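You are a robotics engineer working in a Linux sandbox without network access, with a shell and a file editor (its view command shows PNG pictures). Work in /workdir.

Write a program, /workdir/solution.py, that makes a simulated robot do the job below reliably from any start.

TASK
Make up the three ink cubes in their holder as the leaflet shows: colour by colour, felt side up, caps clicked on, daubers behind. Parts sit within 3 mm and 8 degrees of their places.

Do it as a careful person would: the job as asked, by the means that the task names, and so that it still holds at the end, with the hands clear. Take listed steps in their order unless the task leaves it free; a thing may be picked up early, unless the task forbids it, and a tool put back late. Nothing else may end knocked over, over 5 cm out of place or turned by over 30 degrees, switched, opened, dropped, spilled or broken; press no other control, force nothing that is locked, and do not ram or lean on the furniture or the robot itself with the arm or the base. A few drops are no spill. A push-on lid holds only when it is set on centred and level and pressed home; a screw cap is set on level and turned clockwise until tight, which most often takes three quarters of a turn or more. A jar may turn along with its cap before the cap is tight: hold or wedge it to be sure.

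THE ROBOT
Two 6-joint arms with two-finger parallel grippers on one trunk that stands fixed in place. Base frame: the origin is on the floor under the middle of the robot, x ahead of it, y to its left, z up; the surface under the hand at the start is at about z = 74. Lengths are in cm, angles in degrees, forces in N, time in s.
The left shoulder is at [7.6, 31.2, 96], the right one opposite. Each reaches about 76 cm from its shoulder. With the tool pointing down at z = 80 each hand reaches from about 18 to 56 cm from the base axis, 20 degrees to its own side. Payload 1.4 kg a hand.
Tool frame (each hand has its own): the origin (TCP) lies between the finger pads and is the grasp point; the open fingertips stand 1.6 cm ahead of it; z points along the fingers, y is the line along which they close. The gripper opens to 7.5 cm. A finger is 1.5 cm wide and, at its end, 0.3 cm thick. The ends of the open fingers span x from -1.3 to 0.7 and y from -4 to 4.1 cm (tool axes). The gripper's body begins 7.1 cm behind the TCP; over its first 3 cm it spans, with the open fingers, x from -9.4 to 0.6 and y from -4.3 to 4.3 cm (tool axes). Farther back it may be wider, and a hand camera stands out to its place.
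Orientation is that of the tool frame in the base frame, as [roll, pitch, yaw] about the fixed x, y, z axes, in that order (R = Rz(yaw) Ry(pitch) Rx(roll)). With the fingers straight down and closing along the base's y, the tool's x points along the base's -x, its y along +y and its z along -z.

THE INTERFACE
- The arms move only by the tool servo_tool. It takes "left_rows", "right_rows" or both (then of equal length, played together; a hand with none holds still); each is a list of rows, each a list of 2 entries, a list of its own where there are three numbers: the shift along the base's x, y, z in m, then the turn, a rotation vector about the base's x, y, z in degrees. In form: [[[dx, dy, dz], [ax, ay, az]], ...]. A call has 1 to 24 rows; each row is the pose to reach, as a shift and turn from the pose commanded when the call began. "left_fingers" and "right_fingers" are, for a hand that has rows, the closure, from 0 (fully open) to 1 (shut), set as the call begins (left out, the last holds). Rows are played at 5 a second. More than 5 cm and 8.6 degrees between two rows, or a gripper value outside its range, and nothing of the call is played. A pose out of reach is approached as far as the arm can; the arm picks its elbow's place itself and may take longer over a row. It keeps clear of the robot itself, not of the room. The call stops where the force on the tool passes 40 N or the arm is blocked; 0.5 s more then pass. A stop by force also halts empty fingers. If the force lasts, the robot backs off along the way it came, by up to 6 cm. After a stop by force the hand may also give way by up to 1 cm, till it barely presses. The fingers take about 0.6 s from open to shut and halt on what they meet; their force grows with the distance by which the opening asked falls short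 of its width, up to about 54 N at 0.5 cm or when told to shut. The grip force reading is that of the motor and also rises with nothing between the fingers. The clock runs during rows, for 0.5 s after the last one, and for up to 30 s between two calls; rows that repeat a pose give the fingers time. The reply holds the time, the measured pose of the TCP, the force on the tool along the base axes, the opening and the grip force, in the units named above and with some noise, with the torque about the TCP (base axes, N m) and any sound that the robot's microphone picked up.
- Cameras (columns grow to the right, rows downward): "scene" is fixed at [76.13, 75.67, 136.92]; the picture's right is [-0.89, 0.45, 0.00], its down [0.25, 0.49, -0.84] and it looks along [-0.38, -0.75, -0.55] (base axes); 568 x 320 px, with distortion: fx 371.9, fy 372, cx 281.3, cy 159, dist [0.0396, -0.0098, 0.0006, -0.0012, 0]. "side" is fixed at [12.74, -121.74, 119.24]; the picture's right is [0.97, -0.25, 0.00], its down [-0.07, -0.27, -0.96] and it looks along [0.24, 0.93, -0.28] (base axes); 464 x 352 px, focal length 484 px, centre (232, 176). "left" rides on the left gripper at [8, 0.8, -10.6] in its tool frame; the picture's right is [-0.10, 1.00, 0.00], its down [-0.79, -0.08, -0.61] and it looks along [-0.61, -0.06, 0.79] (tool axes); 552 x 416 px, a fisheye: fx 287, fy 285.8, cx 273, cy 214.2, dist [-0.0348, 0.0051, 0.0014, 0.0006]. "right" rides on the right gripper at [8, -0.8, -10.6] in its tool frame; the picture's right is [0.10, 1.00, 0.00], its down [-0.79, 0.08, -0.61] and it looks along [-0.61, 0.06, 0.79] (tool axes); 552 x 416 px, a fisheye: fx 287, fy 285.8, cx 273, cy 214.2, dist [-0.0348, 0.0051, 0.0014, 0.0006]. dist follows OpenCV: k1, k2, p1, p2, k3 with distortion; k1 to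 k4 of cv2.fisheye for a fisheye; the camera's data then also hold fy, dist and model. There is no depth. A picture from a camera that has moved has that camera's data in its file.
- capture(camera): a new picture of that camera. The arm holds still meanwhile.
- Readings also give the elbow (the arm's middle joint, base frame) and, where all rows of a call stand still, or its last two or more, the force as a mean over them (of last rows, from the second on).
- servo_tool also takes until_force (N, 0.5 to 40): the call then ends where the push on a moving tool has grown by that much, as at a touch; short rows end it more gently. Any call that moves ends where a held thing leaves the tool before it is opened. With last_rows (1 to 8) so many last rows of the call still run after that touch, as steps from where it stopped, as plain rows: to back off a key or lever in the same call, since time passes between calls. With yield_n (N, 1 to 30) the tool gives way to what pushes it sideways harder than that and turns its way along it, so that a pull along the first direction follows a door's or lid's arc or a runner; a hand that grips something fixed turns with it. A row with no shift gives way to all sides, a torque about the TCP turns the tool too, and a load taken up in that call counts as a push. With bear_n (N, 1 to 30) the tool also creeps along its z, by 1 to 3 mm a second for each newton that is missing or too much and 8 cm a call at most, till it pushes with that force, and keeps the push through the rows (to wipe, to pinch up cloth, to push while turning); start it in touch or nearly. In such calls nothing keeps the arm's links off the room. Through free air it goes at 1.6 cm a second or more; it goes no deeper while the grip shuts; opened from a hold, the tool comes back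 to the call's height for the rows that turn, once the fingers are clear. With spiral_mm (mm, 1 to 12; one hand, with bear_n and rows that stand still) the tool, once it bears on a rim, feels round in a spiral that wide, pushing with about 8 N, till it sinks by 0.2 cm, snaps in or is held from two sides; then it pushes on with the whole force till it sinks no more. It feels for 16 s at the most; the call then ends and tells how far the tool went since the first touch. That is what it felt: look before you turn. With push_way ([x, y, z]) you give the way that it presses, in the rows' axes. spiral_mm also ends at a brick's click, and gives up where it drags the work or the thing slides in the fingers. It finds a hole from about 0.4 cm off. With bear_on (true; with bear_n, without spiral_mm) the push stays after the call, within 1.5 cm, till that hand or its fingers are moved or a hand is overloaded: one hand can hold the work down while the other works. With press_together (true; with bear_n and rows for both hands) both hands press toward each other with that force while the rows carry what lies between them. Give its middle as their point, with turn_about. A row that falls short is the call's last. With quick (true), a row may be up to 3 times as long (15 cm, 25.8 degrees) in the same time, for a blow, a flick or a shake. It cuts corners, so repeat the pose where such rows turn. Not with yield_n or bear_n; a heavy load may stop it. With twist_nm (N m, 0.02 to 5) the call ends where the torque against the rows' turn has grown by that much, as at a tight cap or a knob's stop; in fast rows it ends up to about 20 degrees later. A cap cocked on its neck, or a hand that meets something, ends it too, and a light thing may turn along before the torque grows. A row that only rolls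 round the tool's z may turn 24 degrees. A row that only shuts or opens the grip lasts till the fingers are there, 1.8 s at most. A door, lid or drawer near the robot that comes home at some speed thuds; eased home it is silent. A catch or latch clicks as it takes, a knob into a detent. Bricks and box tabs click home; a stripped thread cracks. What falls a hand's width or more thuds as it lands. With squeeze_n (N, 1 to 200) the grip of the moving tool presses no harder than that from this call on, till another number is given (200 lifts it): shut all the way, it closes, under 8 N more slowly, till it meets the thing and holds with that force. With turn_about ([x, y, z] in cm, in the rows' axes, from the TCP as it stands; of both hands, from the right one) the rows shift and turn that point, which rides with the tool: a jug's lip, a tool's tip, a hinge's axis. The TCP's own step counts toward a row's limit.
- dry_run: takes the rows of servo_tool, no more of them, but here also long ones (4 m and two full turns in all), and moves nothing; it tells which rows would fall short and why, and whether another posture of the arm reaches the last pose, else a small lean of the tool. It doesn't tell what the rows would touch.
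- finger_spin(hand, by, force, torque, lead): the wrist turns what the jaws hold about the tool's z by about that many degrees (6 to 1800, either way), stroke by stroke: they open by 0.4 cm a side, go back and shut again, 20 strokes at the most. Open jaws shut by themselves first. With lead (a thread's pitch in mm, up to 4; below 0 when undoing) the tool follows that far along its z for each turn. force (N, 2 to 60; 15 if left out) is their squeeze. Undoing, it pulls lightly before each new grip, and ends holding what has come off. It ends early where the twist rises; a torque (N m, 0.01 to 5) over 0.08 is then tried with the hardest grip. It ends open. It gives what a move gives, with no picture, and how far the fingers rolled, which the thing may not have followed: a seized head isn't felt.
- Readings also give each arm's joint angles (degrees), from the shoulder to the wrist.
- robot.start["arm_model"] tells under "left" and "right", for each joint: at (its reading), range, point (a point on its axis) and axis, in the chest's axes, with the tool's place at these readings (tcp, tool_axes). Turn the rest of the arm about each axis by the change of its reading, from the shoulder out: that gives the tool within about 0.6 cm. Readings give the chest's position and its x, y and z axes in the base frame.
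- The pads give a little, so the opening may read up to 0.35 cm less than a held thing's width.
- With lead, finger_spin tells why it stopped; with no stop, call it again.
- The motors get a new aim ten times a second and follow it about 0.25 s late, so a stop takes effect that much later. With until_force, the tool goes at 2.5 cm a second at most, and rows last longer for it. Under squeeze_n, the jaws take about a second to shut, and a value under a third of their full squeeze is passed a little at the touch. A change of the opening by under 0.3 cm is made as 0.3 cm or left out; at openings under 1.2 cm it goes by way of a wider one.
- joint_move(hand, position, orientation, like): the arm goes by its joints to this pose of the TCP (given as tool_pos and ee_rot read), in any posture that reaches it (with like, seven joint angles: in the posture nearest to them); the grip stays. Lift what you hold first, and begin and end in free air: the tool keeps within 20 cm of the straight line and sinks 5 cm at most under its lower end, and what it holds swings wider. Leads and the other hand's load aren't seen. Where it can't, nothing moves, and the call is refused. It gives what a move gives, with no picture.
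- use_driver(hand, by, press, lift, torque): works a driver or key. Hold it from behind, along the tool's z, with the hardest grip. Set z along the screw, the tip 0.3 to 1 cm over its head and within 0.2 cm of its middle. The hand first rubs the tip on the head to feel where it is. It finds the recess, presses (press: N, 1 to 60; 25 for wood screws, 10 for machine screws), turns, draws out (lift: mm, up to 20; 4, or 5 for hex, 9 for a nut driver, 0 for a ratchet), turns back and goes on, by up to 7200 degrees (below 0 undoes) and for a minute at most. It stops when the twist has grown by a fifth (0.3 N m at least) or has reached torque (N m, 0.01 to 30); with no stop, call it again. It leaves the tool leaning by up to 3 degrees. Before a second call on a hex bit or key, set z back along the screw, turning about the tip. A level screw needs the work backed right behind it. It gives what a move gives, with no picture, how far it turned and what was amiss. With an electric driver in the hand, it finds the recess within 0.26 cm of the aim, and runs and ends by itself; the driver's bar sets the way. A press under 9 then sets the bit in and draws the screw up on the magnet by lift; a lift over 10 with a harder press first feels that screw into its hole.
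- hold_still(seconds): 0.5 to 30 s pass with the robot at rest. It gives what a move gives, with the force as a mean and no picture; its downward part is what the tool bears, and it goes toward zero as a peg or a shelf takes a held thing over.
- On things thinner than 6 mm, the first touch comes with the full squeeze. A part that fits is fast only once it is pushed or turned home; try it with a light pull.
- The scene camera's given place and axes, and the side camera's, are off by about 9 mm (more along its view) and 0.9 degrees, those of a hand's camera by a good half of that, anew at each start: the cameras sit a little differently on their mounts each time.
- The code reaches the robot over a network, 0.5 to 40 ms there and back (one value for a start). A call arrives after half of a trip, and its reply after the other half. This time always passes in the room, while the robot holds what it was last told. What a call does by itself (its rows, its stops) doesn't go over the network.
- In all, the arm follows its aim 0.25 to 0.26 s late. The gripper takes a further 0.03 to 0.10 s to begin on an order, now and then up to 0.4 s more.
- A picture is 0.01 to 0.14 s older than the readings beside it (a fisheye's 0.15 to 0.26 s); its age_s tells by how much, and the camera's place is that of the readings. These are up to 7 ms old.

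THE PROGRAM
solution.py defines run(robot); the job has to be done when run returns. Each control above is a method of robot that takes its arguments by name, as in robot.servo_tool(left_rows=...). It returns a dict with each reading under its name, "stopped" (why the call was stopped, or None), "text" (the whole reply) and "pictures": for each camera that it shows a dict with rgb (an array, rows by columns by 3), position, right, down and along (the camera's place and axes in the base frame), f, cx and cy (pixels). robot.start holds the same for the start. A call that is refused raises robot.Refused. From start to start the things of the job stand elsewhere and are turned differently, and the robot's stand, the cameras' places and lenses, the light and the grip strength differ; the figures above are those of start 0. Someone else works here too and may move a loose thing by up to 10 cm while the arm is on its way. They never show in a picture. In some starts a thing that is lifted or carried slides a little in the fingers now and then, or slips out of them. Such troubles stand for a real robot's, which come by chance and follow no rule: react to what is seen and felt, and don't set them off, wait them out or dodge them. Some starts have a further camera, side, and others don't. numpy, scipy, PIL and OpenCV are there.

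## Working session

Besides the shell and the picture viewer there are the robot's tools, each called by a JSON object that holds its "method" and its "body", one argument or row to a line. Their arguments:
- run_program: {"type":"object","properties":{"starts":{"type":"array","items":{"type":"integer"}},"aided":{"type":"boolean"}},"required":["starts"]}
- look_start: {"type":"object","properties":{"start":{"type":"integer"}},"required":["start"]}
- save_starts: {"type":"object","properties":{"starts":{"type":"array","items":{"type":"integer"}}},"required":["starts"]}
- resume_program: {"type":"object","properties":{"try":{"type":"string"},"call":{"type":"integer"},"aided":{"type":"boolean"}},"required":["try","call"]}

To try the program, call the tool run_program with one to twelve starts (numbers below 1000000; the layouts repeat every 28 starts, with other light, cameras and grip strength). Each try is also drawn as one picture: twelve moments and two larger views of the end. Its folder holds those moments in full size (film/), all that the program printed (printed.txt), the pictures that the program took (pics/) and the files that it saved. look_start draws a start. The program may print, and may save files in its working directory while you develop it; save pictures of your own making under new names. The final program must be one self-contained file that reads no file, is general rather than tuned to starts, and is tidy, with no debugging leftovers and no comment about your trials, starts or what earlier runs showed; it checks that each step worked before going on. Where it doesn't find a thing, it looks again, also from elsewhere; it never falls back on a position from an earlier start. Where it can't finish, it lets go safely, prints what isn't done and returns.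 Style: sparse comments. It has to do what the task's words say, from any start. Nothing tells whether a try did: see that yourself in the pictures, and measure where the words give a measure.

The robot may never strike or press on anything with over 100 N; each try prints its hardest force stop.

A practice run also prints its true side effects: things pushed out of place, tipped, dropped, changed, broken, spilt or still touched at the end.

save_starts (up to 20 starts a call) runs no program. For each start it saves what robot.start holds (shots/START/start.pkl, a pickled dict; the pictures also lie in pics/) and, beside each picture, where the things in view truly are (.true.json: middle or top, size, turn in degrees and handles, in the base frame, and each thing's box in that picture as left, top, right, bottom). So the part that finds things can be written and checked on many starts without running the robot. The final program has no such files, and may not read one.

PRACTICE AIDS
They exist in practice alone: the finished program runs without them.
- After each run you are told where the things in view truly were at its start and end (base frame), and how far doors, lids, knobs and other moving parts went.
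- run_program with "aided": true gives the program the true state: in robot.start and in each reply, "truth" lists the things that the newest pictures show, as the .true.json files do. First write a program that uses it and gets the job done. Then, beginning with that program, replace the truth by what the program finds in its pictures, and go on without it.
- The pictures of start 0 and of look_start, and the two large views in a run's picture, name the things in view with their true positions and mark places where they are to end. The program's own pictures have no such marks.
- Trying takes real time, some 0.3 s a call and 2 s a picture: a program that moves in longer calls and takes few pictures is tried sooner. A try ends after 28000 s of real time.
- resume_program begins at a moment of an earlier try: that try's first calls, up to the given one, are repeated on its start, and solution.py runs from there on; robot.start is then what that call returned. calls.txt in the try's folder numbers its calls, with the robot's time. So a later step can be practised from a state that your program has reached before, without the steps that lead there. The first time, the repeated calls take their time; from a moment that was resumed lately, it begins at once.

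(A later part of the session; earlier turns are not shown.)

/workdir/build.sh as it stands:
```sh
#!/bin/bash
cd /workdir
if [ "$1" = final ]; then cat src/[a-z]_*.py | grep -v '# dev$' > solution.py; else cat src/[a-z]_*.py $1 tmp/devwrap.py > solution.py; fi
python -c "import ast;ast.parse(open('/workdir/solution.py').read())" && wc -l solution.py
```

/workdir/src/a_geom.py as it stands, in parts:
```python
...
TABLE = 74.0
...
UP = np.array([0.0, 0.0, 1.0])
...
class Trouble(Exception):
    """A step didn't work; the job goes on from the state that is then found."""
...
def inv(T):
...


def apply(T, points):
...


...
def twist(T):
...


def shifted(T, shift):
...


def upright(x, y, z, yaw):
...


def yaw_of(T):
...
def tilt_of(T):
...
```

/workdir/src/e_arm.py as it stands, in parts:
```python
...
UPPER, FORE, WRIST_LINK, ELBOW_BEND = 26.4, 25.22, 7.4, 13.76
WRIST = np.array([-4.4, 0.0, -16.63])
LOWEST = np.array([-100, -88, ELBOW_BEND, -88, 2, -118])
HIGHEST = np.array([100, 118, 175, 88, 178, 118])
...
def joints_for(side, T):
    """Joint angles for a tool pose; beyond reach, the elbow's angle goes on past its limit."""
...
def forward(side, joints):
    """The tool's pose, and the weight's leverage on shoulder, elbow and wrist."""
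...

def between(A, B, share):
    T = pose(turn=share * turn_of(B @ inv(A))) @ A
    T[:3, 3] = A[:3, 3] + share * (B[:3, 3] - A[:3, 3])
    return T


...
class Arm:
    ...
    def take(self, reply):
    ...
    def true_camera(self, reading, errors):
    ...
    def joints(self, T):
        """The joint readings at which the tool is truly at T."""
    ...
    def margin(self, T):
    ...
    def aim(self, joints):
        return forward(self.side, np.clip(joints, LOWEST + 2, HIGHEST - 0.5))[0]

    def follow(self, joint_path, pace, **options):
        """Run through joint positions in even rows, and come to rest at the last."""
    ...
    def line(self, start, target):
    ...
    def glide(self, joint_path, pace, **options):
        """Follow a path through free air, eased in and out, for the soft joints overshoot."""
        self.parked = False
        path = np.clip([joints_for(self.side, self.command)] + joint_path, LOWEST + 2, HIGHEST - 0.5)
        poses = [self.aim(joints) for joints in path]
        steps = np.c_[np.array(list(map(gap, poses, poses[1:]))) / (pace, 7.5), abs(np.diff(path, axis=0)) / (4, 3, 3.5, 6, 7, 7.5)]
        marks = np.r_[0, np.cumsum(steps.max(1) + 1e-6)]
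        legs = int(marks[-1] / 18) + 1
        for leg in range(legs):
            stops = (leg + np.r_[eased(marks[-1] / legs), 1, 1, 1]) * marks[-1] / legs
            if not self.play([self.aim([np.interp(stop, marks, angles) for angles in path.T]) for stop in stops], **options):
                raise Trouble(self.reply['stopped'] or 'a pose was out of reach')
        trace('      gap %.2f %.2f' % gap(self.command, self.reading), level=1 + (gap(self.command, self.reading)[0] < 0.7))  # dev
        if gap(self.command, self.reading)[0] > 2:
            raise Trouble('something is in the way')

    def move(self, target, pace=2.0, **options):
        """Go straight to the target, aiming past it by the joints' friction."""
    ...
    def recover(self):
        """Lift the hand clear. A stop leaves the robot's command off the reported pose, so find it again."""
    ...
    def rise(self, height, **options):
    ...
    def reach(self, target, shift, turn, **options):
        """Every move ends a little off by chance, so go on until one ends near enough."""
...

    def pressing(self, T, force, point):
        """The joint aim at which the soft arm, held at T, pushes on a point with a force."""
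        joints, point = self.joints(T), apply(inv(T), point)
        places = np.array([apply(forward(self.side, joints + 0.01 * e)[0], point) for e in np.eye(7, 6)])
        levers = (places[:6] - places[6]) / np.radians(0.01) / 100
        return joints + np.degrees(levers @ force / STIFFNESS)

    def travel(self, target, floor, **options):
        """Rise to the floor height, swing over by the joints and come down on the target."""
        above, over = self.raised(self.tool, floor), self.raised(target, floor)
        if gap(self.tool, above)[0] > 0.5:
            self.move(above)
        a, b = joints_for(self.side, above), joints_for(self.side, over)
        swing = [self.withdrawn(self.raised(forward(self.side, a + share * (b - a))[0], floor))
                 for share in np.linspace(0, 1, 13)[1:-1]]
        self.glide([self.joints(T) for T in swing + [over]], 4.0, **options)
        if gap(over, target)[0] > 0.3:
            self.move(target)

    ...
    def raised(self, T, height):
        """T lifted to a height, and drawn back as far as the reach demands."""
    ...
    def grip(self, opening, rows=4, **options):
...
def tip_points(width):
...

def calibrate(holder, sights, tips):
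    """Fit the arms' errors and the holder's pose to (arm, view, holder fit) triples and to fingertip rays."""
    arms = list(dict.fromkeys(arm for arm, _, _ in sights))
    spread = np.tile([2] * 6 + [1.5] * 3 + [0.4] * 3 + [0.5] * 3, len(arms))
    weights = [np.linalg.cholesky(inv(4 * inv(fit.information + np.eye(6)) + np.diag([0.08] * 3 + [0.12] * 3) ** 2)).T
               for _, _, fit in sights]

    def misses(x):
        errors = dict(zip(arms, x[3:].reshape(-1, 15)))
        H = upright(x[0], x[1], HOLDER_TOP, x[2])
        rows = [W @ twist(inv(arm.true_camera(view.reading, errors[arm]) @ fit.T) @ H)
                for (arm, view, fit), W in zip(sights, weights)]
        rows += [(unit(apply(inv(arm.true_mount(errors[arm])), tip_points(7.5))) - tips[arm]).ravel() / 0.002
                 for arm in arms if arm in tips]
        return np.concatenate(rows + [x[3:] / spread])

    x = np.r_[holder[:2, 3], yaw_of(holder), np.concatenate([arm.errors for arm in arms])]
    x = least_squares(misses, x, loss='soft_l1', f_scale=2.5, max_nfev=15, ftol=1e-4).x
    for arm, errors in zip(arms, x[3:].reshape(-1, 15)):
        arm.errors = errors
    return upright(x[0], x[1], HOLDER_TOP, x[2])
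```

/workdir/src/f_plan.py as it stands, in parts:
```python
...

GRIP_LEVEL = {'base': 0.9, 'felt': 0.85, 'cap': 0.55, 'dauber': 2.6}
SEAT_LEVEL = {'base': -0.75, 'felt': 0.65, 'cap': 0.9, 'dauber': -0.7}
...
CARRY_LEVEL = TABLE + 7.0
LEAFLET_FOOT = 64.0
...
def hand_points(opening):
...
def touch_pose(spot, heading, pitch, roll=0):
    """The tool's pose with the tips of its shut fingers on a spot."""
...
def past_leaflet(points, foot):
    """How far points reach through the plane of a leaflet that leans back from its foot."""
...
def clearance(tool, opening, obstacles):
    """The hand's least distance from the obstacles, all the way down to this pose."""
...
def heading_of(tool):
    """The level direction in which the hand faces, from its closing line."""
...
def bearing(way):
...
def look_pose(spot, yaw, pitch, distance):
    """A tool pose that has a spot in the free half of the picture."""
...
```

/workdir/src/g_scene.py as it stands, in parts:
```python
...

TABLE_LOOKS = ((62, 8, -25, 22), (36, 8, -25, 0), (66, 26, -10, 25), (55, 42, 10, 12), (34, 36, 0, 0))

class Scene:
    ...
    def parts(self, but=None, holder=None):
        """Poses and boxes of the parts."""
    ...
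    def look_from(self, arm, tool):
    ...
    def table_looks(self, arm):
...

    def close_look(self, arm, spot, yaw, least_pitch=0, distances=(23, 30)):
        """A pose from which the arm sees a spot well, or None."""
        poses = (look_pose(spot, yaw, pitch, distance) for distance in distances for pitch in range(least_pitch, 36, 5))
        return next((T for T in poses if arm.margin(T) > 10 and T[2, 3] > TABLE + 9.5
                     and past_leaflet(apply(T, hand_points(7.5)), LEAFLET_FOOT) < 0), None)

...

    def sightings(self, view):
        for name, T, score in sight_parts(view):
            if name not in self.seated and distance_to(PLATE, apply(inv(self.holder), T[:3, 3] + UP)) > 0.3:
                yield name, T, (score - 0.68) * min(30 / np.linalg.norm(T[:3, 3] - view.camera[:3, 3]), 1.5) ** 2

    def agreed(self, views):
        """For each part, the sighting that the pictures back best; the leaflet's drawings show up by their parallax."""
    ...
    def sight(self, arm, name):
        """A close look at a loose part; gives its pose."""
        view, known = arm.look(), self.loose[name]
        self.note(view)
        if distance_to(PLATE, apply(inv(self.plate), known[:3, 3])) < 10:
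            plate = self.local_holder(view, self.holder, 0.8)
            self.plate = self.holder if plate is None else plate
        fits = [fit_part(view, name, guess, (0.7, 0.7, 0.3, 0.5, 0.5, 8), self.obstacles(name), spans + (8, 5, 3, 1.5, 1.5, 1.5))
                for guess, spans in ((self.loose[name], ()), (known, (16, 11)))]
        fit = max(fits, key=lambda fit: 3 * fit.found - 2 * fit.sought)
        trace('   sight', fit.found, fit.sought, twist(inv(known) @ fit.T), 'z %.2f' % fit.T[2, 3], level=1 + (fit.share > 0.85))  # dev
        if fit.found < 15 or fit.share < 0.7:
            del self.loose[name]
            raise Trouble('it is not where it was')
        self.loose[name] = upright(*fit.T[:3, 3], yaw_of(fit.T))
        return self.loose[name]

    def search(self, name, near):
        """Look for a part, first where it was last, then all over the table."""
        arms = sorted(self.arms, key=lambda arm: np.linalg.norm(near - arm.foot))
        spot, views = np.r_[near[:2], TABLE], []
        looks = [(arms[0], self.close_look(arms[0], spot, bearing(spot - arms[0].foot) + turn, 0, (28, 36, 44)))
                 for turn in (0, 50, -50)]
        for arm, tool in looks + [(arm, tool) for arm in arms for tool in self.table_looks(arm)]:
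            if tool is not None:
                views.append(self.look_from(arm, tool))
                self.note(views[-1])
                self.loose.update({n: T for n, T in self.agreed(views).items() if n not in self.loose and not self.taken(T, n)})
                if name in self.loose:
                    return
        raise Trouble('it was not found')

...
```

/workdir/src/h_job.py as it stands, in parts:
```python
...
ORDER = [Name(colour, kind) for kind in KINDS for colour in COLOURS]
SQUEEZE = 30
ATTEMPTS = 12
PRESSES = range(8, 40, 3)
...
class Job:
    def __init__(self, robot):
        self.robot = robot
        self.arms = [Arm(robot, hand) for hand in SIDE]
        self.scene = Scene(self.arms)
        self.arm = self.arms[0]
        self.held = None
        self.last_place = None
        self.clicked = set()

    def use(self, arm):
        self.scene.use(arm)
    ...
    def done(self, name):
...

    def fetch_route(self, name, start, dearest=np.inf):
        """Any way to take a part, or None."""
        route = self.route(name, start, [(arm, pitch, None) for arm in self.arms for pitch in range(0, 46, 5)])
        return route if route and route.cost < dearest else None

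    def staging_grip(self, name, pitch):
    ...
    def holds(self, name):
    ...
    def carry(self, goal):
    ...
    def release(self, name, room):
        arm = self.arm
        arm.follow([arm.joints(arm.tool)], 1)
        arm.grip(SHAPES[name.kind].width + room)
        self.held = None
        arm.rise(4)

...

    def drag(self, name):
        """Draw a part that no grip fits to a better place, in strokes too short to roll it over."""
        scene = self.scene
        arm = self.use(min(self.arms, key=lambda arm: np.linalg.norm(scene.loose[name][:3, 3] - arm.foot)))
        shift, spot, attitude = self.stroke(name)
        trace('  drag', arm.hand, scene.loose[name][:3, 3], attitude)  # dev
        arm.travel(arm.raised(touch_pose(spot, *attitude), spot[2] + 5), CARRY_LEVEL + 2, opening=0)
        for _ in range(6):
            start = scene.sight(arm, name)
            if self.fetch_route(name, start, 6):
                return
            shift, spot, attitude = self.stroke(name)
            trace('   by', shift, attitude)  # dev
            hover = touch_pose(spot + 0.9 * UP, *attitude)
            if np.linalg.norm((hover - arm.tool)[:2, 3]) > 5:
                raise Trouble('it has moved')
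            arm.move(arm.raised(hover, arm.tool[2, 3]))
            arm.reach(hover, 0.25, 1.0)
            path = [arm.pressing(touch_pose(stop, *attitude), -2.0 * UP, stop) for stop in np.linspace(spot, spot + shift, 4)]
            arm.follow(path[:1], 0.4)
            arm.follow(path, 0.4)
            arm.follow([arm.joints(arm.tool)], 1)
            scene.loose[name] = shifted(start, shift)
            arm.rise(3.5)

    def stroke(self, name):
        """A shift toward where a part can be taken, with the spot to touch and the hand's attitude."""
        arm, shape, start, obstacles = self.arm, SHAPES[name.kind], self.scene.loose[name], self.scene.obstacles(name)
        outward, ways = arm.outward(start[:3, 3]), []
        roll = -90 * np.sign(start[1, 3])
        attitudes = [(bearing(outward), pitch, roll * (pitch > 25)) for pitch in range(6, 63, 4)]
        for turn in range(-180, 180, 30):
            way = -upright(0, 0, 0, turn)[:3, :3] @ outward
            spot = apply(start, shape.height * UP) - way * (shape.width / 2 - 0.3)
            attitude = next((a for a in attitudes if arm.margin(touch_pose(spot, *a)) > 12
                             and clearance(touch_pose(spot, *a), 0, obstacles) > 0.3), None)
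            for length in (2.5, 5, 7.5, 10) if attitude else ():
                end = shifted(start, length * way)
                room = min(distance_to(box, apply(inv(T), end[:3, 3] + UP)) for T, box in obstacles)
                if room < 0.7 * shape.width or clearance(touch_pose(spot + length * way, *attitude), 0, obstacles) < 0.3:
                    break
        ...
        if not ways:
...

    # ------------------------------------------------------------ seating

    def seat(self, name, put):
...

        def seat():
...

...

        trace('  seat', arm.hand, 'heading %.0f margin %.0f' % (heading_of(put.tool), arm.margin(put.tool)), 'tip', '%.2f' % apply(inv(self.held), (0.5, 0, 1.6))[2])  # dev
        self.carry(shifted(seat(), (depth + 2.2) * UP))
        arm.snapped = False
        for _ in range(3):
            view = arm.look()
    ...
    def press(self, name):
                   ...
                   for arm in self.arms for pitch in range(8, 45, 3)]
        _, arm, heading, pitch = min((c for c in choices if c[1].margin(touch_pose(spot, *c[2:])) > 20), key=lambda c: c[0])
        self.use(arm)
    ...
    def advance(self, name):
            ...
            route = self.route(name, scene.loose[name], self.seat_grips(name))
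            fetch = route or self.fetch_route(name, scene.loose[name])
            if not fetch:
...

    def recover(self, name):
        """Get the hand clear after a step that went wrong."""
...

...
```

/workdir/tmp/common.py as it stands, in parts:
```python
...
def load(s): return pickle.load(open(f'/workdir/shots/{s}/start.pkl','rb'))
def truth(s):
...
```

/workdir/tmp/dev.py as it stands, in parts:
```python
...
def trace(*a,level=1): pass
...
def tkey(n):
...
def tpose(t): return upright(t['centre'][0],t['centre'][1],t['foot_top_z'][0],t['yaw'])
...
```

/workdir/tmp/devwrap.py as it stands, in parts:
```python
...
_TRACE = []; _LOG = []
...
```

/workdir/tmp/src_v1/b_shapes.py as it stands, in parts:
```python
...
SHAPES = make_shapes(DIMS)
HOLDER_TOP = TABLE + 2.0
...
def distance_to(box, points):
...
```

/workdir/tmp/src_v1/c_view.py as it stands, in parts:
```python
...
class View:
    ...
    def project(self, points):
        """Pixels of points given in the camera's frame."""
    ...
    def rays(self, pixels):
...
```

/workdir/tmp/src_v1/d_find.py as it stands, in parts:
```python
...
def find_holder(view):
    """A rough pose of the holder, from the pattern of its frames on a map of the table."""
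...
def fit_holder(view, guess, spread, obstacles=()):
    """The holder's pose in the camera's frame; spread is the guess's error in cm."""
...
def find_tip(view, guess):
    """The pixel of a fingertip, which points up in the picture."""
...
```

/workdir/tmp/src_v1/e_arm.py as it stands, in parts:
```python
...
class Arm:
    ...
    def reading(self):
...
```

```bash
cd /workdir && python - <<'E'
import re
def sub(f,a,b):
    s=open(f).read(); assert s.count(a)==1,(f,a,s.count(a)); open(f,'w').write(s.replace(a,b))
f='src/e_arm.py'
sub(f,"LOWEST = np.array([-100, -88, ELBOW_BEND, -88, 2, -118])","LOWEST = np.array([-100, -88, 29, -88, 2, -118])")
sub(f,'''def between(A, B, share):''','''def limited(joints):
    """Joints kept in their range; an arm that can't stretch so far still points at its goal."""
    short = max(LOWEST[2] + 1 - joints[2], 0)
    return np.clip(joints + short * np.array([0, -0.5, 1, -0.5, 0, 0]), LOWEST + 1, HIGHEST - 0.5)


def between(A, B, share):''')
sub(f,"return forward(self.side, np.clip(joints, LOWEST + 2, HIGHEST - 0.5))[0]","return forward(self.side, limited(joints))[0]")
sub(f,"path = np.clip([joints_for(self.side, self.command)] + joint_path, LOWEST + 2, HIGHEST - 0.5)","path = np.array([limited(joints) for joints in [joints_for(self.side, self.command)] + joint_path])")
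sub(f,'''        above, over = self.raised(self.tool, floor), self.raised(target, floor)
''','''        if self.margin(target) < -3:
            raise Trouble('it is out of reach')
        above, over = self.raised(self.tool, floor), self.raised(target, floor)
''')
sub(f,'''    def pressing(self, T, force, point):''','''    def descend(self):
        """Go down till something bears the hand, which then stays behind its command."""
        start = self.tool
        for depth in np.arange(1.2, 6, 0.6):
            going = self.follow([self.joints(shifted(start, -depth * UP))], 0.4)
            if not going or self.reading[2, 3] - self.command[2, 3] > 0.6:
                return
        raise Trouble('the table was not felt')

    def relax(self):
        self.follow([self.joints(self.tool)], 1)

    def pressing(self, T, force, point):''')
sub(f,'''def calibrate(holder, sights, tips):
    """Fit the arms' errors and the holder's pose to (arm, view, holder fit) triples and to fingertip rays."""
    arms = list(dict.fromkeys(arm for arm, _, _ in sights))
''','''def calibrate(arms, holder, sights, tips):
    """Fit the arms' errors and the holder's pose to (arm, view, holder fit) triples and to fingertip rays."""
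''')
f='src/f_plan.py'
sub(f,"'felt': 0.85, 'cap': 0.55","'felt': 0.9, 'cap': 0.55")

f='src/g_scene.py'
s=open(f).read()
a=s.index("    def close_look("); b=s.index("    def sightings(")
s=s[:a]+'''    def close_look(self, arm, spot, turn, least_pitch, distances):
        """A pose from which the arm sees a spot well, turned from the straight way to it; None if there is none."""
        heading = bearing(arm.outward(spot))
        poses = (look_pose(spot, heading + share * turn * arm.side, pitch, distance)
                 for distance in distances for share in (1, 0.6) for pitch in range(least_pitch, 36, 5))
        return next((T for T in poses if arm.margin(T) > 6 and T[2, 3] > TABLE + 9.5
                     and past_leaflet(apply(T, hand_points(7.5)), LEAFLET_FOOT) < 0), None)

    def survey(self):
        """Find the holder, calibrate both arms on it, and find the parts."""
        views, sights, tips = [], [], {}

        def visit(arm, tool):
            view = self.look_from(arm, tool)
            views.append((arm, view))
            for guess in (self.holder, None):
                fit = fit_holder(view, find_holder(view) if guess is None else guess, 1.0)
                trace('   visit', arm.hand, guess is None, fit.found, fit.sought, level=2)  # dev
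                if fit.found > 60 and fit.share > 0.75:
                    sights.append((arm, view, fit))
                    self.holder = calibrate(self.arms, view.camera @ fit.T, sights, tips)
                if fit.share > 0.75 or guess is None or fit.sought < 60:
                    return

        for arm in self.arms:
            for tool in self.table_looks(arm):
                visit(arm, tool)
            own = [view for a, view in views if a is arm]
            guesses = own[0].project(apply(inv(arm.mount), tip_points(7.5)))
            found = [[p for p in (find_tip(view, guess) for view in own) if p is not None] for guess in guesses]
            if min(map(len, found)) > 2:
                tips[arm] = own[0].rays([np.median(p, 0) for p in found])
        if self.holder is None:
            raise Trouble('the holder was not found')
        for arm in self.arms[::-1]:
            for turn, pitch in HOLDER_LOOKS:
                tool = self.close_look(arm, self.holder[:3, 3] + (2, 0, 0), turn, pitch, (23, 30, 38, 46))
                if tool is not None:
                    visit(arm, tool)
        self.holder = self.plate = calibrate(self.arms, self.holder, sights, tips)
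        for arm, view in views:
            view.camera = arm.true_camera(view.reading, arm.errors)
        self.loose = self.agreed([view for _, view in views])
        trace('survey', twist(self.holder), len(self.loose), 'sights', [a.hand[0] for a, _, _ in sights].count('l'), len(sights), 'tips', len(tips))  # dev

'''+s[b:]
open(f,'w').write(s)
sub(f,"TABLE_LOOKS = ((62, 8, -25, 22), (36, 8, -25, 0), (66, 26, -10, 25), (55, 42, 10, 12), (34, 36, 0, 0))",
"TABLE_LOOKS = ((34, 36, 0, 0), (55, 42, 10, 12), (66, 26, -10, 25), (62, 8, -25, 22), (50, 4, -20, 12), (36, 8, -25, 0))\nHOLDER_LOOKS = ((-45, 15), (-8, 0), (33, 0), (33, 25), (68, 15))")
sub(f,'''        looks = [(arms[0], self.close_look(arms[0], spot, bearing(spot - arms[0].foot) + turn, 0, (28, 36, 44)))
                 for turn in (0, 50, -50)]
''','''        looks = [(arms[0], self.close_look(arms[0], spot, turn, 0, (28, 36, 44))) for turn in (0, 50, -50)]
''')
sub(f,"(0.7, 0.7, 0.3, 0.5, 0.5, 8)","(0.7, 0.7, 0.6, 0.6, 0.6, 8)")

f='src/h_job.py'
sub(f,"ATTEMPTS = 12","ATTEMPTS = 20")
sub(f,'''    def fetch_route(self, name, start, dearest=np.inf):
        """Any way to take a part, or None."""
        route = self.route(name, start, [(arm, pitch, None) for arm in self.arms for pitch in range(0, 46, 5)])
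        return route if route and route.cost < dearest else None
''','''    def fetch_route(self, name, start, pitches):
        """Any way to take a part, or None."""
        return self.route(name, start, [(arm, pitch, None) for arm in self.arms for pitch in pitches])
''')
sub(f,'''        arm = self.arm
        tool = goal @ inv(self.held)
        arm.reach(shifted(tool, 0.7 * UP), 0.3, 1.0)
        arm.follow([arm.pressing(tool, -1.8 * UP, goal[:3, 3])], 0.4)
        self.scene.loose[name] = upright(*(arm.tool @ self.held)[:2, 3], TABLE, yaw_of(goal))
''','''        arm = self.arm
        arm.move(shifted(goal, 2 * UP) @ inv(self.held))
        arm.descend()
        trace('   lowered', (arm.tool @ self.held)[:3, 3], 'tilt %.1f' % tilt_of(arm.tool @ self.held))  # dev
        self.scene.loose[name] = upright(*(arm.tool @ self.held)[:2, 3], TABLE, yaw_of(goal))
''')
sub(f,'''        arm.follow([arm.joints(arm.tool)], 1)
        arm.grip(SHAPES''','''        arm.relax()
        arm.grip(SHAPES''')
s=open(f).read()
a=s.index("    def drag("); b=s.index("    # ------------------------------------------------------------ seating")
s=s[:a]+'''    def drag(self, name):
        """Draw a part that no grip fits to a better place, in short strokes of the shut fingers."""
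        scene = self.scene
        arm = self.use(min(self.arms, key=lambda arm: np.linalg.norm(scene.loose[name][:3, 3] - arm.foot)))
        shift, tool = self.stroke(name)
        trace('  drag', arm.hand, scene.loose[name][:3, 3])  # dev
        arm.travel(arm.raised(tool, tool[2, 3] + 6), CARRY_LEVEL + 2, opening=0)
        for _ in range(6):
            start = scene.sight(arm, name)
            route = self.fetch_route(name, start, range(0, 36, 5))
            if route and route.cost < 6:
                return
            shift, tool = self.stroke(name)
            trace('   by', shift, tool[:3, 3], 'pitch %.0f' % (180 - tilt_of(tool)))  # dev
            if np.linalg.norm((tool - arm.tool)[:2, 3]) > 7:
                raise Trouble('it has moved')
            arm.move(arm.raised(tool, arm.tool[2, 3]))
            arm.reach(shifted(tool, 1.7 * UP), 0.25, 1.0)
            arm.follow([arm.joints(tool)], 0.4)
            arm.follow(arm.line(tool, shifted(tool, shift)), 0.4)
            arm.relax()
            scene.loose[name] = shifted(start, 0.8 * shift)
            arm.rise(4)

    def stroke(self, name):
        """A shift toward where a part can be taken, and the tool's pose with the fingertips hooked on it."""
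        arm, shape, start, obstacles = self.arm, SHAPES[name.kind], self.scene.loose[name], self.scene.obstacles(name)
        outward, ways = arm.outward(start[:3, 3]), []
        roll = -90 * np.sign(start[1, 3])
        for turn in range(-180, 180, 30):
            way = -upright(0, 0, 0, turn)[:3, :3] @ outward
            behind = -0.5 if name.kind == 'base' else shape.width / 2 / abs(way @ start[:3, :3]).max() + 0.6
            spot = apply(start, (shape.height - 0.8) * UP) - way * behind
            tools = (touch_pose(spot, bearing(outward), pitch, roll * (pitch > 25)) for pitch in range(6, 67, 4))
            tool = next((T for T in tools if arm.margin(T) > 4 and clearance(T, 0, obstacles) > 0.3), None)
            for length in () if tool is None else (2.5, 5, 7.5, 10):
                end = shifted(start, length * way)
                room = min(distance_to(box, apply(inv(T), end[:3, 3] + UP)) for T, box in obstacles)
                if room < 0.7 * shape.width or clearance(shifted(tool, length * way), 0, obstacles) < 0.3:
                    break
                route = self.fetch_route(name, end, (0, 10, 20, 30))
                ways.append((route.cost + length / 2 if route else 30 + length * way @ outward, 3 * way, tool))
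        if not ways:
            raise Trouble('it is out of reach or hemmed in')
        return min(ways, key=lambda way: way[0])[1:]

'''+s[b:]
open(f,'w').write(s)
sub(f,'''        self.carry(shifted(seat(), (depth + 2.2) * UP))
        arm.snapped = False
''','''        if apply(inv(self.held), (0.5, 0, 1.6))[2] < depth - 0.2:
            raise Trouble('it is held too low')
        self.carry(shifted(seat(), (depth + 2.2) * UP))
        arm.snapped = False
''')
sub(f,'''            arm.follow([arm.joints(arm.tool)], 1)
            arm.move(shifted(seat()''','''            arm.relax()
            arm.move(shifted(seat()''')
sub(f,"if c[1].margin(touch_pose(spot, *c[2:])) > 20)","if c[1].margin(touch_pose(spot, *c[2:])) > 12)")
sub(f,"fetch = route or self.fetch_route(name, scene.loose[name])","fetch = route or self.fetch_route(name, scene.loose[name], range(0, 46, 5))")
s=open(f).read()
a=s.index("    def recover(self, name):")
s=s[:a]+'''    def attempt(self, title, step, *args):
        """Do a step; if it goes wrong, say so and get the hands clear."""
        try:
            step(*args)
        except (Trouble, self.robot.Refused) as trouble:
            print(f'{title}: {trouble}')
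            trace('  TROUBLE', trouble)  # dev
            for arm in self.arms:
                arm.recover()

    def install(self, name):
        title = ' '.join(name)
        self.last_place, self.scene.plate = self.scene.holder[:3, 3], self.scene.holder
        for _ in range(ATTEMPTS):
            self.attempt(title, self.advance, name)
            if self.held is not None and not self.holds(name):
                self.last_place, self.held = (self.arm.tool @ self.held)[:3, 3], None
            if self.done(name):
                return True
            if sum('TROUBLE' in line for line in _TRACE[-400:]) > 7: break  # dev
        if self.held is not None:
            self.attempt(title, self.set_down, name)
        if self.held is not None:
            part = self.arm.tool @ self.held
            self.attempt(title, self.lower, name, upright(*part[:2, 3], HOLDER_TOP, yaw_of(part)))
        return False

    def work(self):
        self.attempt('survey', self.scene.survey)
        for name in () if self.scene.plate is None else ORDER:
            trace(*name)  # dev
            if not self.install(name):
                break
        for arm in self.arms:
            self.attempt('parking', arm.park)
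        left = [' '.join(name) for name in ORDER if not self.done(name)]
        if left:
            print('Not done:', ', '.join(left))


def run(robot):
    Job(robot).work()
'''
open(f,'w').write(s)
E
./build.sh; cd tmp; cat > r2.py <<'E'
from dev import *
import time
class R: pass
def mkjob(s):
    r=R(); r.start=load(s); return Job(r)
j=mkjob(0)
for arm in j.arms[:1]:
    print([round(arm.margin(T)) for T in j.scene.table_looks(arm)])
    for x,y in ((47,20),(56,20),(52,0),(47,-17),(56,-17),(56,-20)):
        out=[]
        for turn,pitch in HOLDER_LOOKS:
            T=j.scene.close_look(arm,np.array([x+2,y,76.]),turn,pitch,(23,30,38,46))
            out.append(None if T is None else 'h%.0f p%.0f d%.0f'%(heading_of(T),180-tilt_of(T),np.linalg.norm(apply(T,(8,0,-10.6))-(x+2,y,76))))
        print(x,y,out)
for s in range(28):
    j=mkjob(s); sc=j.scene; sc.loose={tkey(n):tpose(t) for n,t in truth(s).items()}
    sc.holder=sc.plate=upright(20,0,76,0)
    for n,T in sc.loose.items():
        if min(np.linalg.norm((T[:3,3]-a.foot)[:2]) for a in j.arms)>60:
            rt=j.fetch_route(n,T,range(0,46,5))
            msg='pitch %.0f cost %.1f'%(180-tilt_of(rt.take.tool),rt.cost) if rt else None
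            if not rt:
                j.arm=min(j.arms,key=lambda a:np.linalg.norm(T[:3,3]-a.foot)); t0=time.time()
                try: sh,tool=j.stroke(n); msg=('drag',sh,180-tilt_of(tool),j.arm.margin(tool),time.time()-t0)
                except Trouble as e: msg=e
            print(s,*n,T[:2,3],msg)
E
python r2.py
```

```text
1479 solution.py
[23, 30, 49, 42, 29, 20]
47 20 ['h-58 p15 d23', 'h-21 p0 d23', 'h20 p0 d23', 'h20 p25 d23', 'h55 p15 d23']
56 20 ['h-56 p15 d23', 'h-19 p10 d23', 'h22 p10 d23', 'h22 p25 d23', 'h57 p20 d23']
52 0 ['h-77 p20 d23', 'h-40 p15 d23', 'h1 p20 d23', 'h1 p25 d23', 'h9 p20 d23']
47 -17 ['h-75 p30 d23', 'h-56 p30 d23', 'h-15 p35 d23', 'h-15 p35 d23', 'h-7 p35 d23']
56 -17 ['h-69 p35 d30', 'h-50 p30 d30', 'h-22 p35 d30', 'h-22 p35 d30', None]
56 -20 ['h-71 p35 d38', 'h-52 p35 d30', 'h-24 p35 d30', 'h-24 p35 d30', None]
1 purple felt [77.8 29.7] ('drag', array([-3.  ,  0.01,  0.  ]), np.float64(58.0), np.float64(4.682786487239682), 0.20616579055786133)
2 purple felt [60.5 -1.7] pitch 40 cost 3.4
3 orange felt [61.2  1.3] pitch 40 cost 3.5
3 orange dauber [66.9 41.7] pitch 40 cost 3.4
3 teal felt [66.5 -1.7] ('drag', array([-2.72, -1.27,  0.  ]), np.float64(42.0), np.float64(13.304278146815072), 0.174652099609375)
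5 orange dauber [60.6  1.2] pitch 40 cost 3.4
6 orange felt [ 69.7 -41.1] pitch 40 cost 5.1
6 purple felt [ 64.3 -14.9] pitch 40 cost 4.0
7 orange felt [ 69.9 -41. ] ('drag', array([-2.96,  0.51,  0.  ]), np.float64(38.0), np.float64(17.09573201728041), 0.20591974258422852)
7 purple base [76.6 17.8] ('drag', array([-2.3 ,  1.92,  0.  ]), np.float64(50.0), np.float64(13.959292401448515), 0.18500304222106934)
7 teal cap [66.9 16.9] pitch 40 cost 3.5
8 purple felt [60.   1.8] pitch 35 cost 3.1
8 teal dauber [61.9 -5.1] pitch 40 cost 3.3
10 orange felt [ 68.4 -30. ] pitch 40 cost 3.6
10 teal felt [59.4  1.5] pitch 40 cost 3.6
10 teal cap [68.4 26.3] pitch 45 cost 3.8
11 orange felt [ 66.8 -23.1] pitch 35 cost 3.3
11 orange dauber [65.1  7.9] pitch 40 cost 3.6
11 teal cap [65.9 17.2] pitch 35 cost 3.2
13 orange dauber [64.7  2.1] pitch 45 cost 3.9
13 purple felt [62.9 -7.1] pitch 40 cost 3.5
17 teal cap [68.4 18.3] pitch 45 cost 4.6
18 teal cap [67.2  9.9] pitch 45 cost 6.4
19 teal base [62.1  5.9] pitch 35 cost 3.2
20 orange felt [ 72.5 -38. ] ('drag', array([-2.98,  0.36,  0.  ]), np.float64(42.0), np.float64(7.505348575690746), 0.20112252235412598)
21 orange base [ 76.4 -28.7] ('drag', array([-3.  , -0.06,  0.  ]), np.float64(46.0), np.float64(15.814005553310153), 0.1963961124420166)
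21 teal felt [59.4  1.7] pitch 40 cost 3.5
21 teal dauber [ 65.2 -17. ] pitch 35 cost 3.2
22 purple base [62.2 -1.8] pitch 45 cost 3.8
24 purple base [62.5  9.2] pitch 35 cost 3.4
24 purple felt [60.4 -4.3] pitch 35 cost 3.6
25 purple felt [60.7  0.7] pitch 40 cost 3.7
25 teal felt [ 66.9 -15.9] pitch 40 cost 3.8
27 orange base [ 74.4 -37.1] ('drag', array([-2.98,  0.31,  0.  ]), np.float64(38.0), np.float64(6.803292263804323), 0.21402335166931152)
```

```bash
cd /workdir && python - <<'E'
def sub(f,a,b):
    s=open(f).read(); assert s.count(a)==1,(f,a,s.count(a)); open(f,'w').write(s.replace(a,b))
f='src/h_job.py'
sub(f,'''            behind = -0.5 if name.kind == 'base' else shape.width / 2 / abs(way @ start[:3, :3]).max() + 0.6
            spot = apply(start, (shape.height - 0.8) * UP) - way * behind
            tools = (touch_pose(spot, bearing(outward), pitch, roll * (pitch > 25)) for pitch in range(6, 67, 4))
            tool = next((T for T in tools if arm.margin(T) > 4 and clearance(T, 0, obstacles) > 0.3), None)
''','''            behind = -1.2 if name.kind == 'base' else shape.width / 2 / abs(way @ start[:3, :3]).max()
            edge = apply(start, (shape.height - 0.8) * UP) - way * behind
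            tools = (touch_pose(edge - slack * way, bearing(outward), pitch, roll * (pitch > 25))
                     for slack in (0.7, 0.3, -0.2) for pitch in range(6, 67, 4))
            tool = next((T for T in tools if arm.margin(T) > 4 and clearance(T, 0, obstacles) > 0.3), None)
''')
E
./build.sh
```

```text
1480 solution.py
```

{"method": "run_program", "body": {
  "starts": [1,3,5,6,7,8],
  "aided": true
}}

```text
start 1: the program ran to its end; ended at 969 s after 532 calls; force stops 0; side effects: none; picture: runs/019_start1/film.png
truly, at the start (base frame, cm): orange cube base middle [41.8, -20.1, 75.0], turned -89.0 degrees; orange felt insert middle [35.5, -29.7, 74.7], turned -42.0 degrees; orange ink dauber middle [44.5, 11.5, 76.4], turned -102.0 degrees; purple cube base middle [41.1, -5.8, 75.0], turned -51.0 degrees; purple felt insert middle [77.8, 29.7, 74.7], turned 9.0 degrees; purple ink dauber middle [53.1, -32.8, 76.4], turned -166.0 degrees; teal cube base middle [41.3, 2.7, 75.0], turned -30.0 degrees; teal felt insert middle [61.9, -15.7, 74.7], turned -62.0 degrees; teal ink dauber middle [58.7, -26.6, 76.4], turned 17.0 degrees; orange cube cap middle [47.0, 24.3, 74.8], turned 18.0 degrees; purple cube cap middle [42.5, -13.1, 74.8], turned -101.0 degrees; teal cube cap middle [54.6, 24.7, 74.8], turned 88.0 degrees
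truly, at the end (base frame, cm): orange cube base middle [51.8, 2.5, 76.3], turned -90.0 degrees; orange felt insert middle [51.7, 2.5, 77.4], turned 0.0 degrees; orange ink dauber middle [57.6, 2.5, 77.7], turned -85.0 degrees; purple cube base middle [51.8, -5.0, 76.3], turned -90.0 degrees; purple felt insert middle [51.8, -5.0, 77.4], turned -90.0 degrees; purple ink dauber middle [57.6, -5.0, 77.7], turned -150.0 degrees; teal cube base middle [51.8, -12.5, 76.3], turned -90.0 degrees; teal felt insert middle [51.8, -12.5, 77.4], turned -90.0 degrees; teal ink dauber middle [57.6, -12.6, 77.7], turned 19.0 degrees; orange cube cap middle [51.8, 2.5, 77.7], turned 0.0 degrees; purple cube cap middle [51.8, -5.0, 77.7], turned 180.0 degrees; teal cube cap middle [51.8, -12.5, 77.7], turned -90.0 degrees
teal base: it is held too low
teal felt: the grip has to be planned anew
purple cap: the grip has to be planned anew
calls 533 pics 121 cpu 21

start 3: the program ran to its end; ended at 985 s after 574 calls; force stops 0; side effects: none; picture: runs/019_start3/film.png
truly, at the start (base frame, cm): orange cube base middle [63.6, -19.6, 75.0], turned -53.0 degrees; orange felt insert middle [61.2, 1.3, 74.7], turned 166.0 degrees; orange ink dauber middle [66.9, 41.7, 76.4], turned 94.0 degrees; purple cube base middle [42.4, 32.8, 75.0], turned -123.0 degrees; purple felt insert middle [40.3, 44.8, 74.7], turned -135.0 degrees; purple ink dauber middle [47.0, -7.4, 76.4], turned -72.0 degrees; teal cube base middle [41.3, 23.3, 75.0], turned 145.0 degrees; teal felt insert middle [66.5, -1.7, 74.7], turned -129.0 degrees; teal ink dauber middle [45.1, 15.2, 76.4], turned 103.0 degrees; orange cube cap middle [51.1, 38.6, 74.8], turned -91.0 degrees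; purple cube cap middle [45.9, 7.0, 74.8], turned -75.0 degrees; teal cube cap middle [62.4, 47.7, 74.8], turned 178.0 degrees
truly, at the end (base frame, cm): orange cube base middle [51.8, 27.4, 76.3], turned 0.0 degrees; orange felt insert middle [51.9, 27.5, 77.4], turned 180.0 degrees; orange ink dauber middle [57.6, 27.5, 77.7], turned 81.0 degrees; purple cube base middle [51.8, 20.0, 76.3], turned -90.0 degrees; purple felt insert middle [51.8, 20.0, 77.4], turned -180.0 degrees; purple ink dauber middle [57.6, 20.0, 77.7], turned -26.0 degrees; teal cube base middle [51.8, 12.5, 76.3], turned 180.0 degrees; teal felt insert middle [51.8, 12.4, 77.4], turned -90.0 degrees; teal ink dauber middle [57.6, 12.5, 77.7], turned 104.0 degrees; orange cube cap middle [51.8, 27.4, 77.7], turned -90.0 degrees; purple cube cap middle [51.8, 20.0, 77.7], turned -90.0 degrees; teal cube cap middle [51.8, 12.5, 77.7], turned 180.0 degrees
purple cap: it is held too low
purple cap: it is held too low
orange cap: it is held too low
calls 575 pics 132 cpu 20

start 5: the program ran to its end; ended at 1047 s after 628 calls; force stops 0; side effects: none; picture: runs/019_start5/film.png
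truly, at the start (base frame, cm): orange cube base middle [40.2, -13.5, 75.0], turned 119.0 degrees; orange felt insert middle [61.2, -25.5, 74.7], turned 76.0 degrees; orange ink dauber middle [60.6, 1.2, 76.4], turned -95.0 degrees; purple cube base middle [53.6, 6.5, 75.0], turned -47.0 degrees; purple felt insert middle [61.4, -18.4, 74.7], turned -155.0 degrees; purple ink dauber middle [49.9, -47.6, 76.4], turned -60.0 degrees; teal cube base middle [32.5, -12.5, 75.0], turned 42.0 degrees; teal felt insert middle [38.8, -27.2, 74.7], turned 114.0 degrees; teal ink dauber middle [53.7, -37.7, 76.4], turned -89.0 degrees; orange cube cap middle [37.0, 1.1, 74.8], turned -119.0 degrees; purple cube cap middle [40.9, -37.0, 74.8], turned -72.0 degrees; teal cube cap middle [55.1, 13.8, 74.8], turned 109.0 degrees
truly, at the end (base frame, cm): orange cube base middle [46.7, -7.5, 76.3], turned 90.0 degrees; orange felt insert middle [46.7, -7.5, 77.4], turned 90.0 degrees; orange ink dauber middle [52.6, -7.5, 77.7], turned -154.0 degrees; purple cube base middle [46.8, -15.0, 76.3], turned -90.0 degrees; purple felt insert middle [46.8, -15.0, 77.4], turned 180.0 degrees; purple ink dauber middle [52.6, -15.0, 77.7], turned -30.0 degrees; teal cube base middle [46.8, -22.5, 76.3], turned 0.0 degrees; teal felt insert middle [46.8, -22.6, 77.4], turned 90.0 degrees; teal ink dauber middle [52.6, -22.5, 77.7], turned -75.0 degrees; orange cube cap middle [46.7, -7.5, 77.7], turned 180.0 degrees; purple cube cap middle [46.8, -15.0, 77.7], turned -90.0 degrees; teal cube cap middle [46.8, -22.5, 77.7], turned 0.0 degrees
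purple base: it is held too low
purple base: it is held too low
purple base: it is held too low
purple base: it is held too low
purple base: it is held too low
purple base: it is held too low
orange felt: it is held too low
calls 629 pics 136 cpu 22

start 6: the program ran to its end; ended at 913 s after 533 calls; force stops 0; side effects: none; picture: runs/019_start6/film.png
truly, at the start (base frame, cm): orange cube base middle [57.2, -40.0, 75.0], turned 91.0 degrees; orange felt insert middle [69.7, -41.1, 74.7], turned 180.0 degrees; orange ink dauber middle [55.2, 12.1, 76.4], turned -80.0 degrees; purple cube base middle [43.7, -18.7, 75.0], turned 69.0 degrees; purple felt insert middle [64.3, -14.9, 74.7], turned -123.0 degrees; purple ink dauber middle [47.6, -42.4, 76.4], turned -98.0 degrees; teal cube base middle [47.6, 4.3, 75.0], turned -127.0 degrees; teal felt insert middle [62.1, -24.8, 74.7], turned -166.0 degrees; teal ink dauber middle [62.1, -34.6, 76.4], turned -67.0 degrees; orange cube cap middle [38.9, 1.0, 74.8], turned -77.0 degrees; purple cube cap middle [51.8, -30.2, 74.8], turned -89.0 degrees; teal cube cap middle [58.0, 18.2, 74.8], turned -88.0 degrees
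truly, at the end (base frame, cm): orange cube base middle [51.8, -7.5, 76.3], turned 90.0 degrees; orange felt insert middle [51.8, -7.6, 77.4], turned 180.0 degrees; orange ink dauber middle [57.6, -7.6, 77.7], turned -158.0 degrees; purple cube base middle [51.7, -15.0, 76.3], turned 0.0 degrees; purple felt insert middle [51.8, -15.0, 77.4], turned 180.0 degrees; purple ink dauber middle [57.6, -15.0, 77.7], turned -71.0 degrees; teal cube base middle [51.8, -22.5, 76.3], turned -180.0 degrees; teal felt insert middle [51.9, -22.5, 77.4], turned -180.0 degrees; teal ink dauber middle [57.6, -22.5, 77.7], turned -57.0 degrees; orange cube cap middle [51.8, -7.5, 77.7], turned -90.0 degrees; purple cube cap middle [51.7, -15.0, 77.7], turned 0.0 degrees; teal cube cap middle [51.8, -22.5, 77.7], turned -180.0 degrees
purple base: it is not where it was
teal cap: the grip has to be planned anew
calls 534 pics 120 cpu 19

start 7: the program ran to its end; ended at 1055 s after 597 calls; force stops 0; side effects: none; picture: runs/019_start7/film.png
truly, at the start (base frame, cm): orange cube base middle [52.3, -46.3, 75.0], turned -156.0 degrees; orange felt insert middle [69.9, -41.0, 74.7], turned -64.0 degrees; orange ink dauber middle [45.4, 4.3, 76.4], turned -109.0 degrees; purple cube base middle [76.6, 17.8, 75.0], turned 9.0 degrees; purple felt insert middle [51.8, 23.6, 74.7], turned -149.0 degrees; purple ink dauber middle [52.9, -33.7, 76.4], turned -69.0 degrees; teal cube base middle [41.9, 12.7, 75.0], turned 35.0 degrees; teal felt insert middle [53.2, -39.9, 74.7], turned 99.0 degrees; teal ink dauber middle [57.1, -30.7, 76.4], turned -96.0 degrees; orange cube cap middle [37.8, 3.9, 74.8], turned -144.0 degrees; purple cube cap middle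 [43.0, -25.4, 74.8], turned -93.0 degrees; teal cube cap middle [66.9, 16.9, 74.8], turned 66.0 degrees
truly, at the end (base frame, cm): orange cube base middle [51.7, -2.6, 76.3], turned 180.0 degrees; orange felt insert middle [51.7, -2.6, 77.4], turned -90.0 degrees; orange ink dauber middle [57.6, -2.6, 77.7], turned -139.0 degrees; purple cube base middle [51.7, -10.0, 76.3], turned -90.0 degrees; purple felt insert middle [51.8, -10.1, 77.4], turned 180.0 degrees; purple ink dauber middle [57.6, -10.0, 77.7], turned -69.0 degrees; teal cube base middle [51.7, -17.5, 76.3], turned 0.0 degrees; teal felt insert middle [51.8, -17.5, 77.4], turned 90.0 degrees; teal ink dauber middle [57.6, -17.5, 77.7], turned -97.0 degrees; orange cube cap middle [51.7, -2.6, 77.7], turned -180.0 degrees; purple cube cap middle [51.7, -10.0, 77.7], turned -90.0 degrees; teal cube cap middle [51.7, -17.5, 77.7], turned 0.0 degrees
teal cap: stopped in row 6 (left hand): the held thing left the tool; the commanded pose is now the measured one
calls 598 pics 127 cpu 22

start 8: the program ran to its end; ended at 391 s after 211 calls; force stops 0; side effects: none; picture: runs/019_start8/film.png
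truly, at the start (base frame, cm): orange cube base middle [47.8, -39.4, 75.0], turned -4.0 degrees; orange felt insert middle [41.0, -3.9, 74.7], turned -165.0 degrees; orange ink dauber middle [53.2, 29.0, 76.4], turned -124.0 degrees; purple cube base middle [44.5, 20.6, 75.0], turned 49.0 degrees; purple felt insert middle [60.0, 1.8, 74.7], turned 153.0 degrees; purple ink dauber middle [35.3, -18.4, 76.4], turned 64.0 degrees; teal cube base middle [31.6, 22.4, 75.0], turned 90.0 degrees; teal felt insert middle [54.4, -17.4, 74.7], turned -94.0 degrees; teal ink dauber middle [61.9, -5.1, 76.4], turned -96.0 degrees; orange cube cap middle [39.7, 31.3, 74.8], turned 66.0 degrees; purple cube cap middle [41.7, -21.9, 74.8], turned -53.0 degrees; teal cube cap middle [64.8, 21.3, 74.8], turned -118.0 degrees
truly, at the end (base frame, cm): orange cube base middle [46.8, 7.4, 76.4], turned 0.0 degrees; orange felt insert middle [41.0, -3.9, 74.7], turned -165.0 degrees; orange ink dauber middle [53.2, 29.0, 76.4], turned -124.0 degrees; purple cube base middle [46.8, 0.0, 76.4], turned 90.0 degrees; purple felt insert middle [46.8, 0.0, 77.4], turned 180.0 degrees; purple ink dauber middle [35.3, -18.4, 76.4], turned 64.0 degrees; teal cube base middle [46.7, -7.6, 76.4], turned 180.0 degrees; teal felt insert middle [46.7, -7.6, 77.4], turned -90.0 degrees; teal ink dauber middle [61.9, -5.1, 76.4], turned -96.0 degrees; orange cube cap middle [39.7, 31.3, 74.8], turned 66.0 degrees; purple cube cap middle [41.7, -21.9, 74.8], turned -53.0 degrees; teal cube cap middle [64.8, 21.3, 74.8], turned -118.0 degrees
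orange felt: it is out of reach or hemmed in
orange felt: it is out of reach or hemmed in
orange felt: it is out of reach or hemmed in
orange felt: it is out of reach or hemmed in
orange felt: it is out of reach or hemmed in
orange felt: it is out of reach or hemmed in
orange felt: it is out of reach or hemmed in
orange felt: it is out of reach or hemmed in
Not done: orange felt, teal cap, purple cap, orange cap, teal dauber, purple dauber, orange dauber
calls 212 pics 56 cpu 16
```

```bash
cd /workdir/tmp && grep -E 'survey|sight |held |seat |lowered|pick|TROUBLE' ../runs/019_start5/trace.txt | head -42 | cut -c1-175; echo; grep -n -B14 -A14 'left the tool' ../runs/019_start7/trace.txt | grep -v ' gap ' | cut -c1-200 | head -50
```

```text
   62 survey [ 45.14 -15.80  76.00   0.00   0.00  -0.87] 12 sights 7 17 tips 2
   65   pick right [ 30.95 -13.31  76.50] heading 42 pitch 0 open 5.8 cost 1.0
.  68    sight 55 56 [ 0.07  0.28  0.19  0.01 -0.01 -1.17] z 74.19
.  70    sight 64 64 [ 0.03 -0.01  0.03  0.08 -0.02 -0.10] z 74.23
.  74    held 58 59 [ 0.05  0.01 -0.01  0.11  0.11 -0.06] | slid 58 59 [ 0.03  0.02 -0.00  0.28  0.94  0.01]  w 3.95
   74   seat right heading -1 margin 40 tip 0.63
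.  78    held 55 59 [ 0.01 -0.00  0.00 -0.04  0.05  0.01] | slid 55 60 [-0.03 -0.01  0.03  0.03  1.56  0.16]  w 3.95
   88   pick right [51.84  5.62 76.54] heading 42 pitch 30 open 5.8 cost 3.3
.  92    sight 64 71 [ 0.12 -0.13  0.11  0.20  0.25 -0.30] z 74.11
.  94    sight 74 77 [-0.04 -0.09  0.03  0.17  0.35 -0.09] z 74.14
.  98    held 56 59 [-0.01  0.01  0.06  0.17 -0.23 -0.33] | slid 56 59 [-0.01  0.01  0.06  0.25 -0.26 -0.31]  w 3.92
   98   seat right heading -1 margin 58 tip 0.52
   98   TROUBLE it is held too low
  106    lowered [30.20 10.22 74.45] tilt 0.8
  109   pick right [30.16 10.15 76.54] heading 59 pitch 5 open 5.8 cost 1.6
. 113    sight 57 57 [ 0.10 -0.03  0.31  0.10 -0.01 -0.08] z 74.31
. 115    sight 77 77 [ 0.00 -0.00 -0.02  0.23  0.01  0.07] z 74.29
. 119    held 57 58 [ 0.08  0.02  0.34  0.21 -0.05 -0.16] | slid 57 59 [ 0.04  0.02  0.37  0.48  0.58 -0.01]  w 3.95
  119   seat right heading -1 margin 44 tip 0.25
  119   TROUBLE it is held too low
  127    lowered [29.98 10.10 74.26] tilt 0.3
  130   pick right [29.94 10.04 76.54] heading 59 pitch 5 open 5.8 cost 1.6
. 134    sight 57 57 [-0.08 -0.00  0.33  0.07 -0.02  0.00] z 74.33
. 136    sight 77 77 [-0.00 -0.02 -0.03  0.30  0.04  0.03] z 74.30
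. 140    held 60 61 [-0.03  0.02  0.14  0.20  0.10 -0.15] | slid 59 60 [-0.07  0.02  0.17  0.37  0.90 -0.10]  w 3.95
  140   seat right heading -1 margin 44 tip 0.53
  140   TROUBLE it is held too low
  148    lowered [28.07  9.93 74.32] tilt 0.4
  151   pick right [28.03  9.87 76.54] heading 61 pitch 5 open 5.8 cost 1.5
. 155    sight 58 58 [ 0.02 -0.01  0.35  0.05  0.01 -0.06] z 74.35
. 157    sight 78 78 [-0.04 -0.03 -0.04  0.34  0.07 -0.06] z 74.31
. 163    held 58 61 [ 0.04  0.02  0.16  0.28  0.03 -0.20] | slid 57 60 [ 0.02  0.02  0.18  0.50  0.69 -0.14]  w 3.95
  163   seat right heading -1 margin 44 tip 0.55
  163   TROUBLE it is held too low
  171    lowered [28.14 10.16 74.31] tilt 0.3
  174   pick right [28.10 10.09 76.54] heading 61 pitch 5 open 5.8 cost 1.5
. 178    sight 57 57 [-0.01 -0.09  0.33  0.07 -0.05 -0.06] z 74.33
. 180    sight 77 77 [-0.00 -0.02  0.00  0.23 -0.02 -0.08] z 74.33
. 184    held 58 61 [-0.01  0.02  0.07  0.11  0.15 -0.14] | slid 58 60 [-0.03  0.02  0.08  0.21  0.70 -0.09]  w 3.95
  184   seat right heading -1 margin 44 tip 0.51
  184   TROUBLE it is held too low
  192    lowered [29.97 10.15 74.30] tilt 0.3

347-. 361    sight 86 86 [-0.07 -0.90 -0.35  0.07 -0.38 -0.43] z 73.65
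349-. 363    sight 94 94 [-0.04  0.05 -0.04  0.14 -0.34  0.00] z 73.61
359-. 374    held 79 80 [-0.17  0.02  0.01  0.23  0.57 -0.19] | slid 79 80 [-0.19  0.02  0.02  0.30  0.70 -0.17]  w 3.91
360-  374   set down left [28.00 -2.00 74.00]
361:  375   !! stopped in row 6 (left hand): the held thing left the tool; the commanded pose is now the measured one []
362:  375   TROUBLE stopped in row 6 (left hand): the held thing left the tool; the commanded pose is now the measured one
366-  383   pick left [64.92 17.35 76.10] heading -51 pitch 40 open 5.8 cost 3.9
369-. 386    sight 90 90 [ 0.22 -0.08 -0.35  0.06 -0.14 -4.47] z 73.65
371-. 388    sight 93 93 [-0.07  0.07 -0.07  0.29 -0.50  0.44] z 73.59
```

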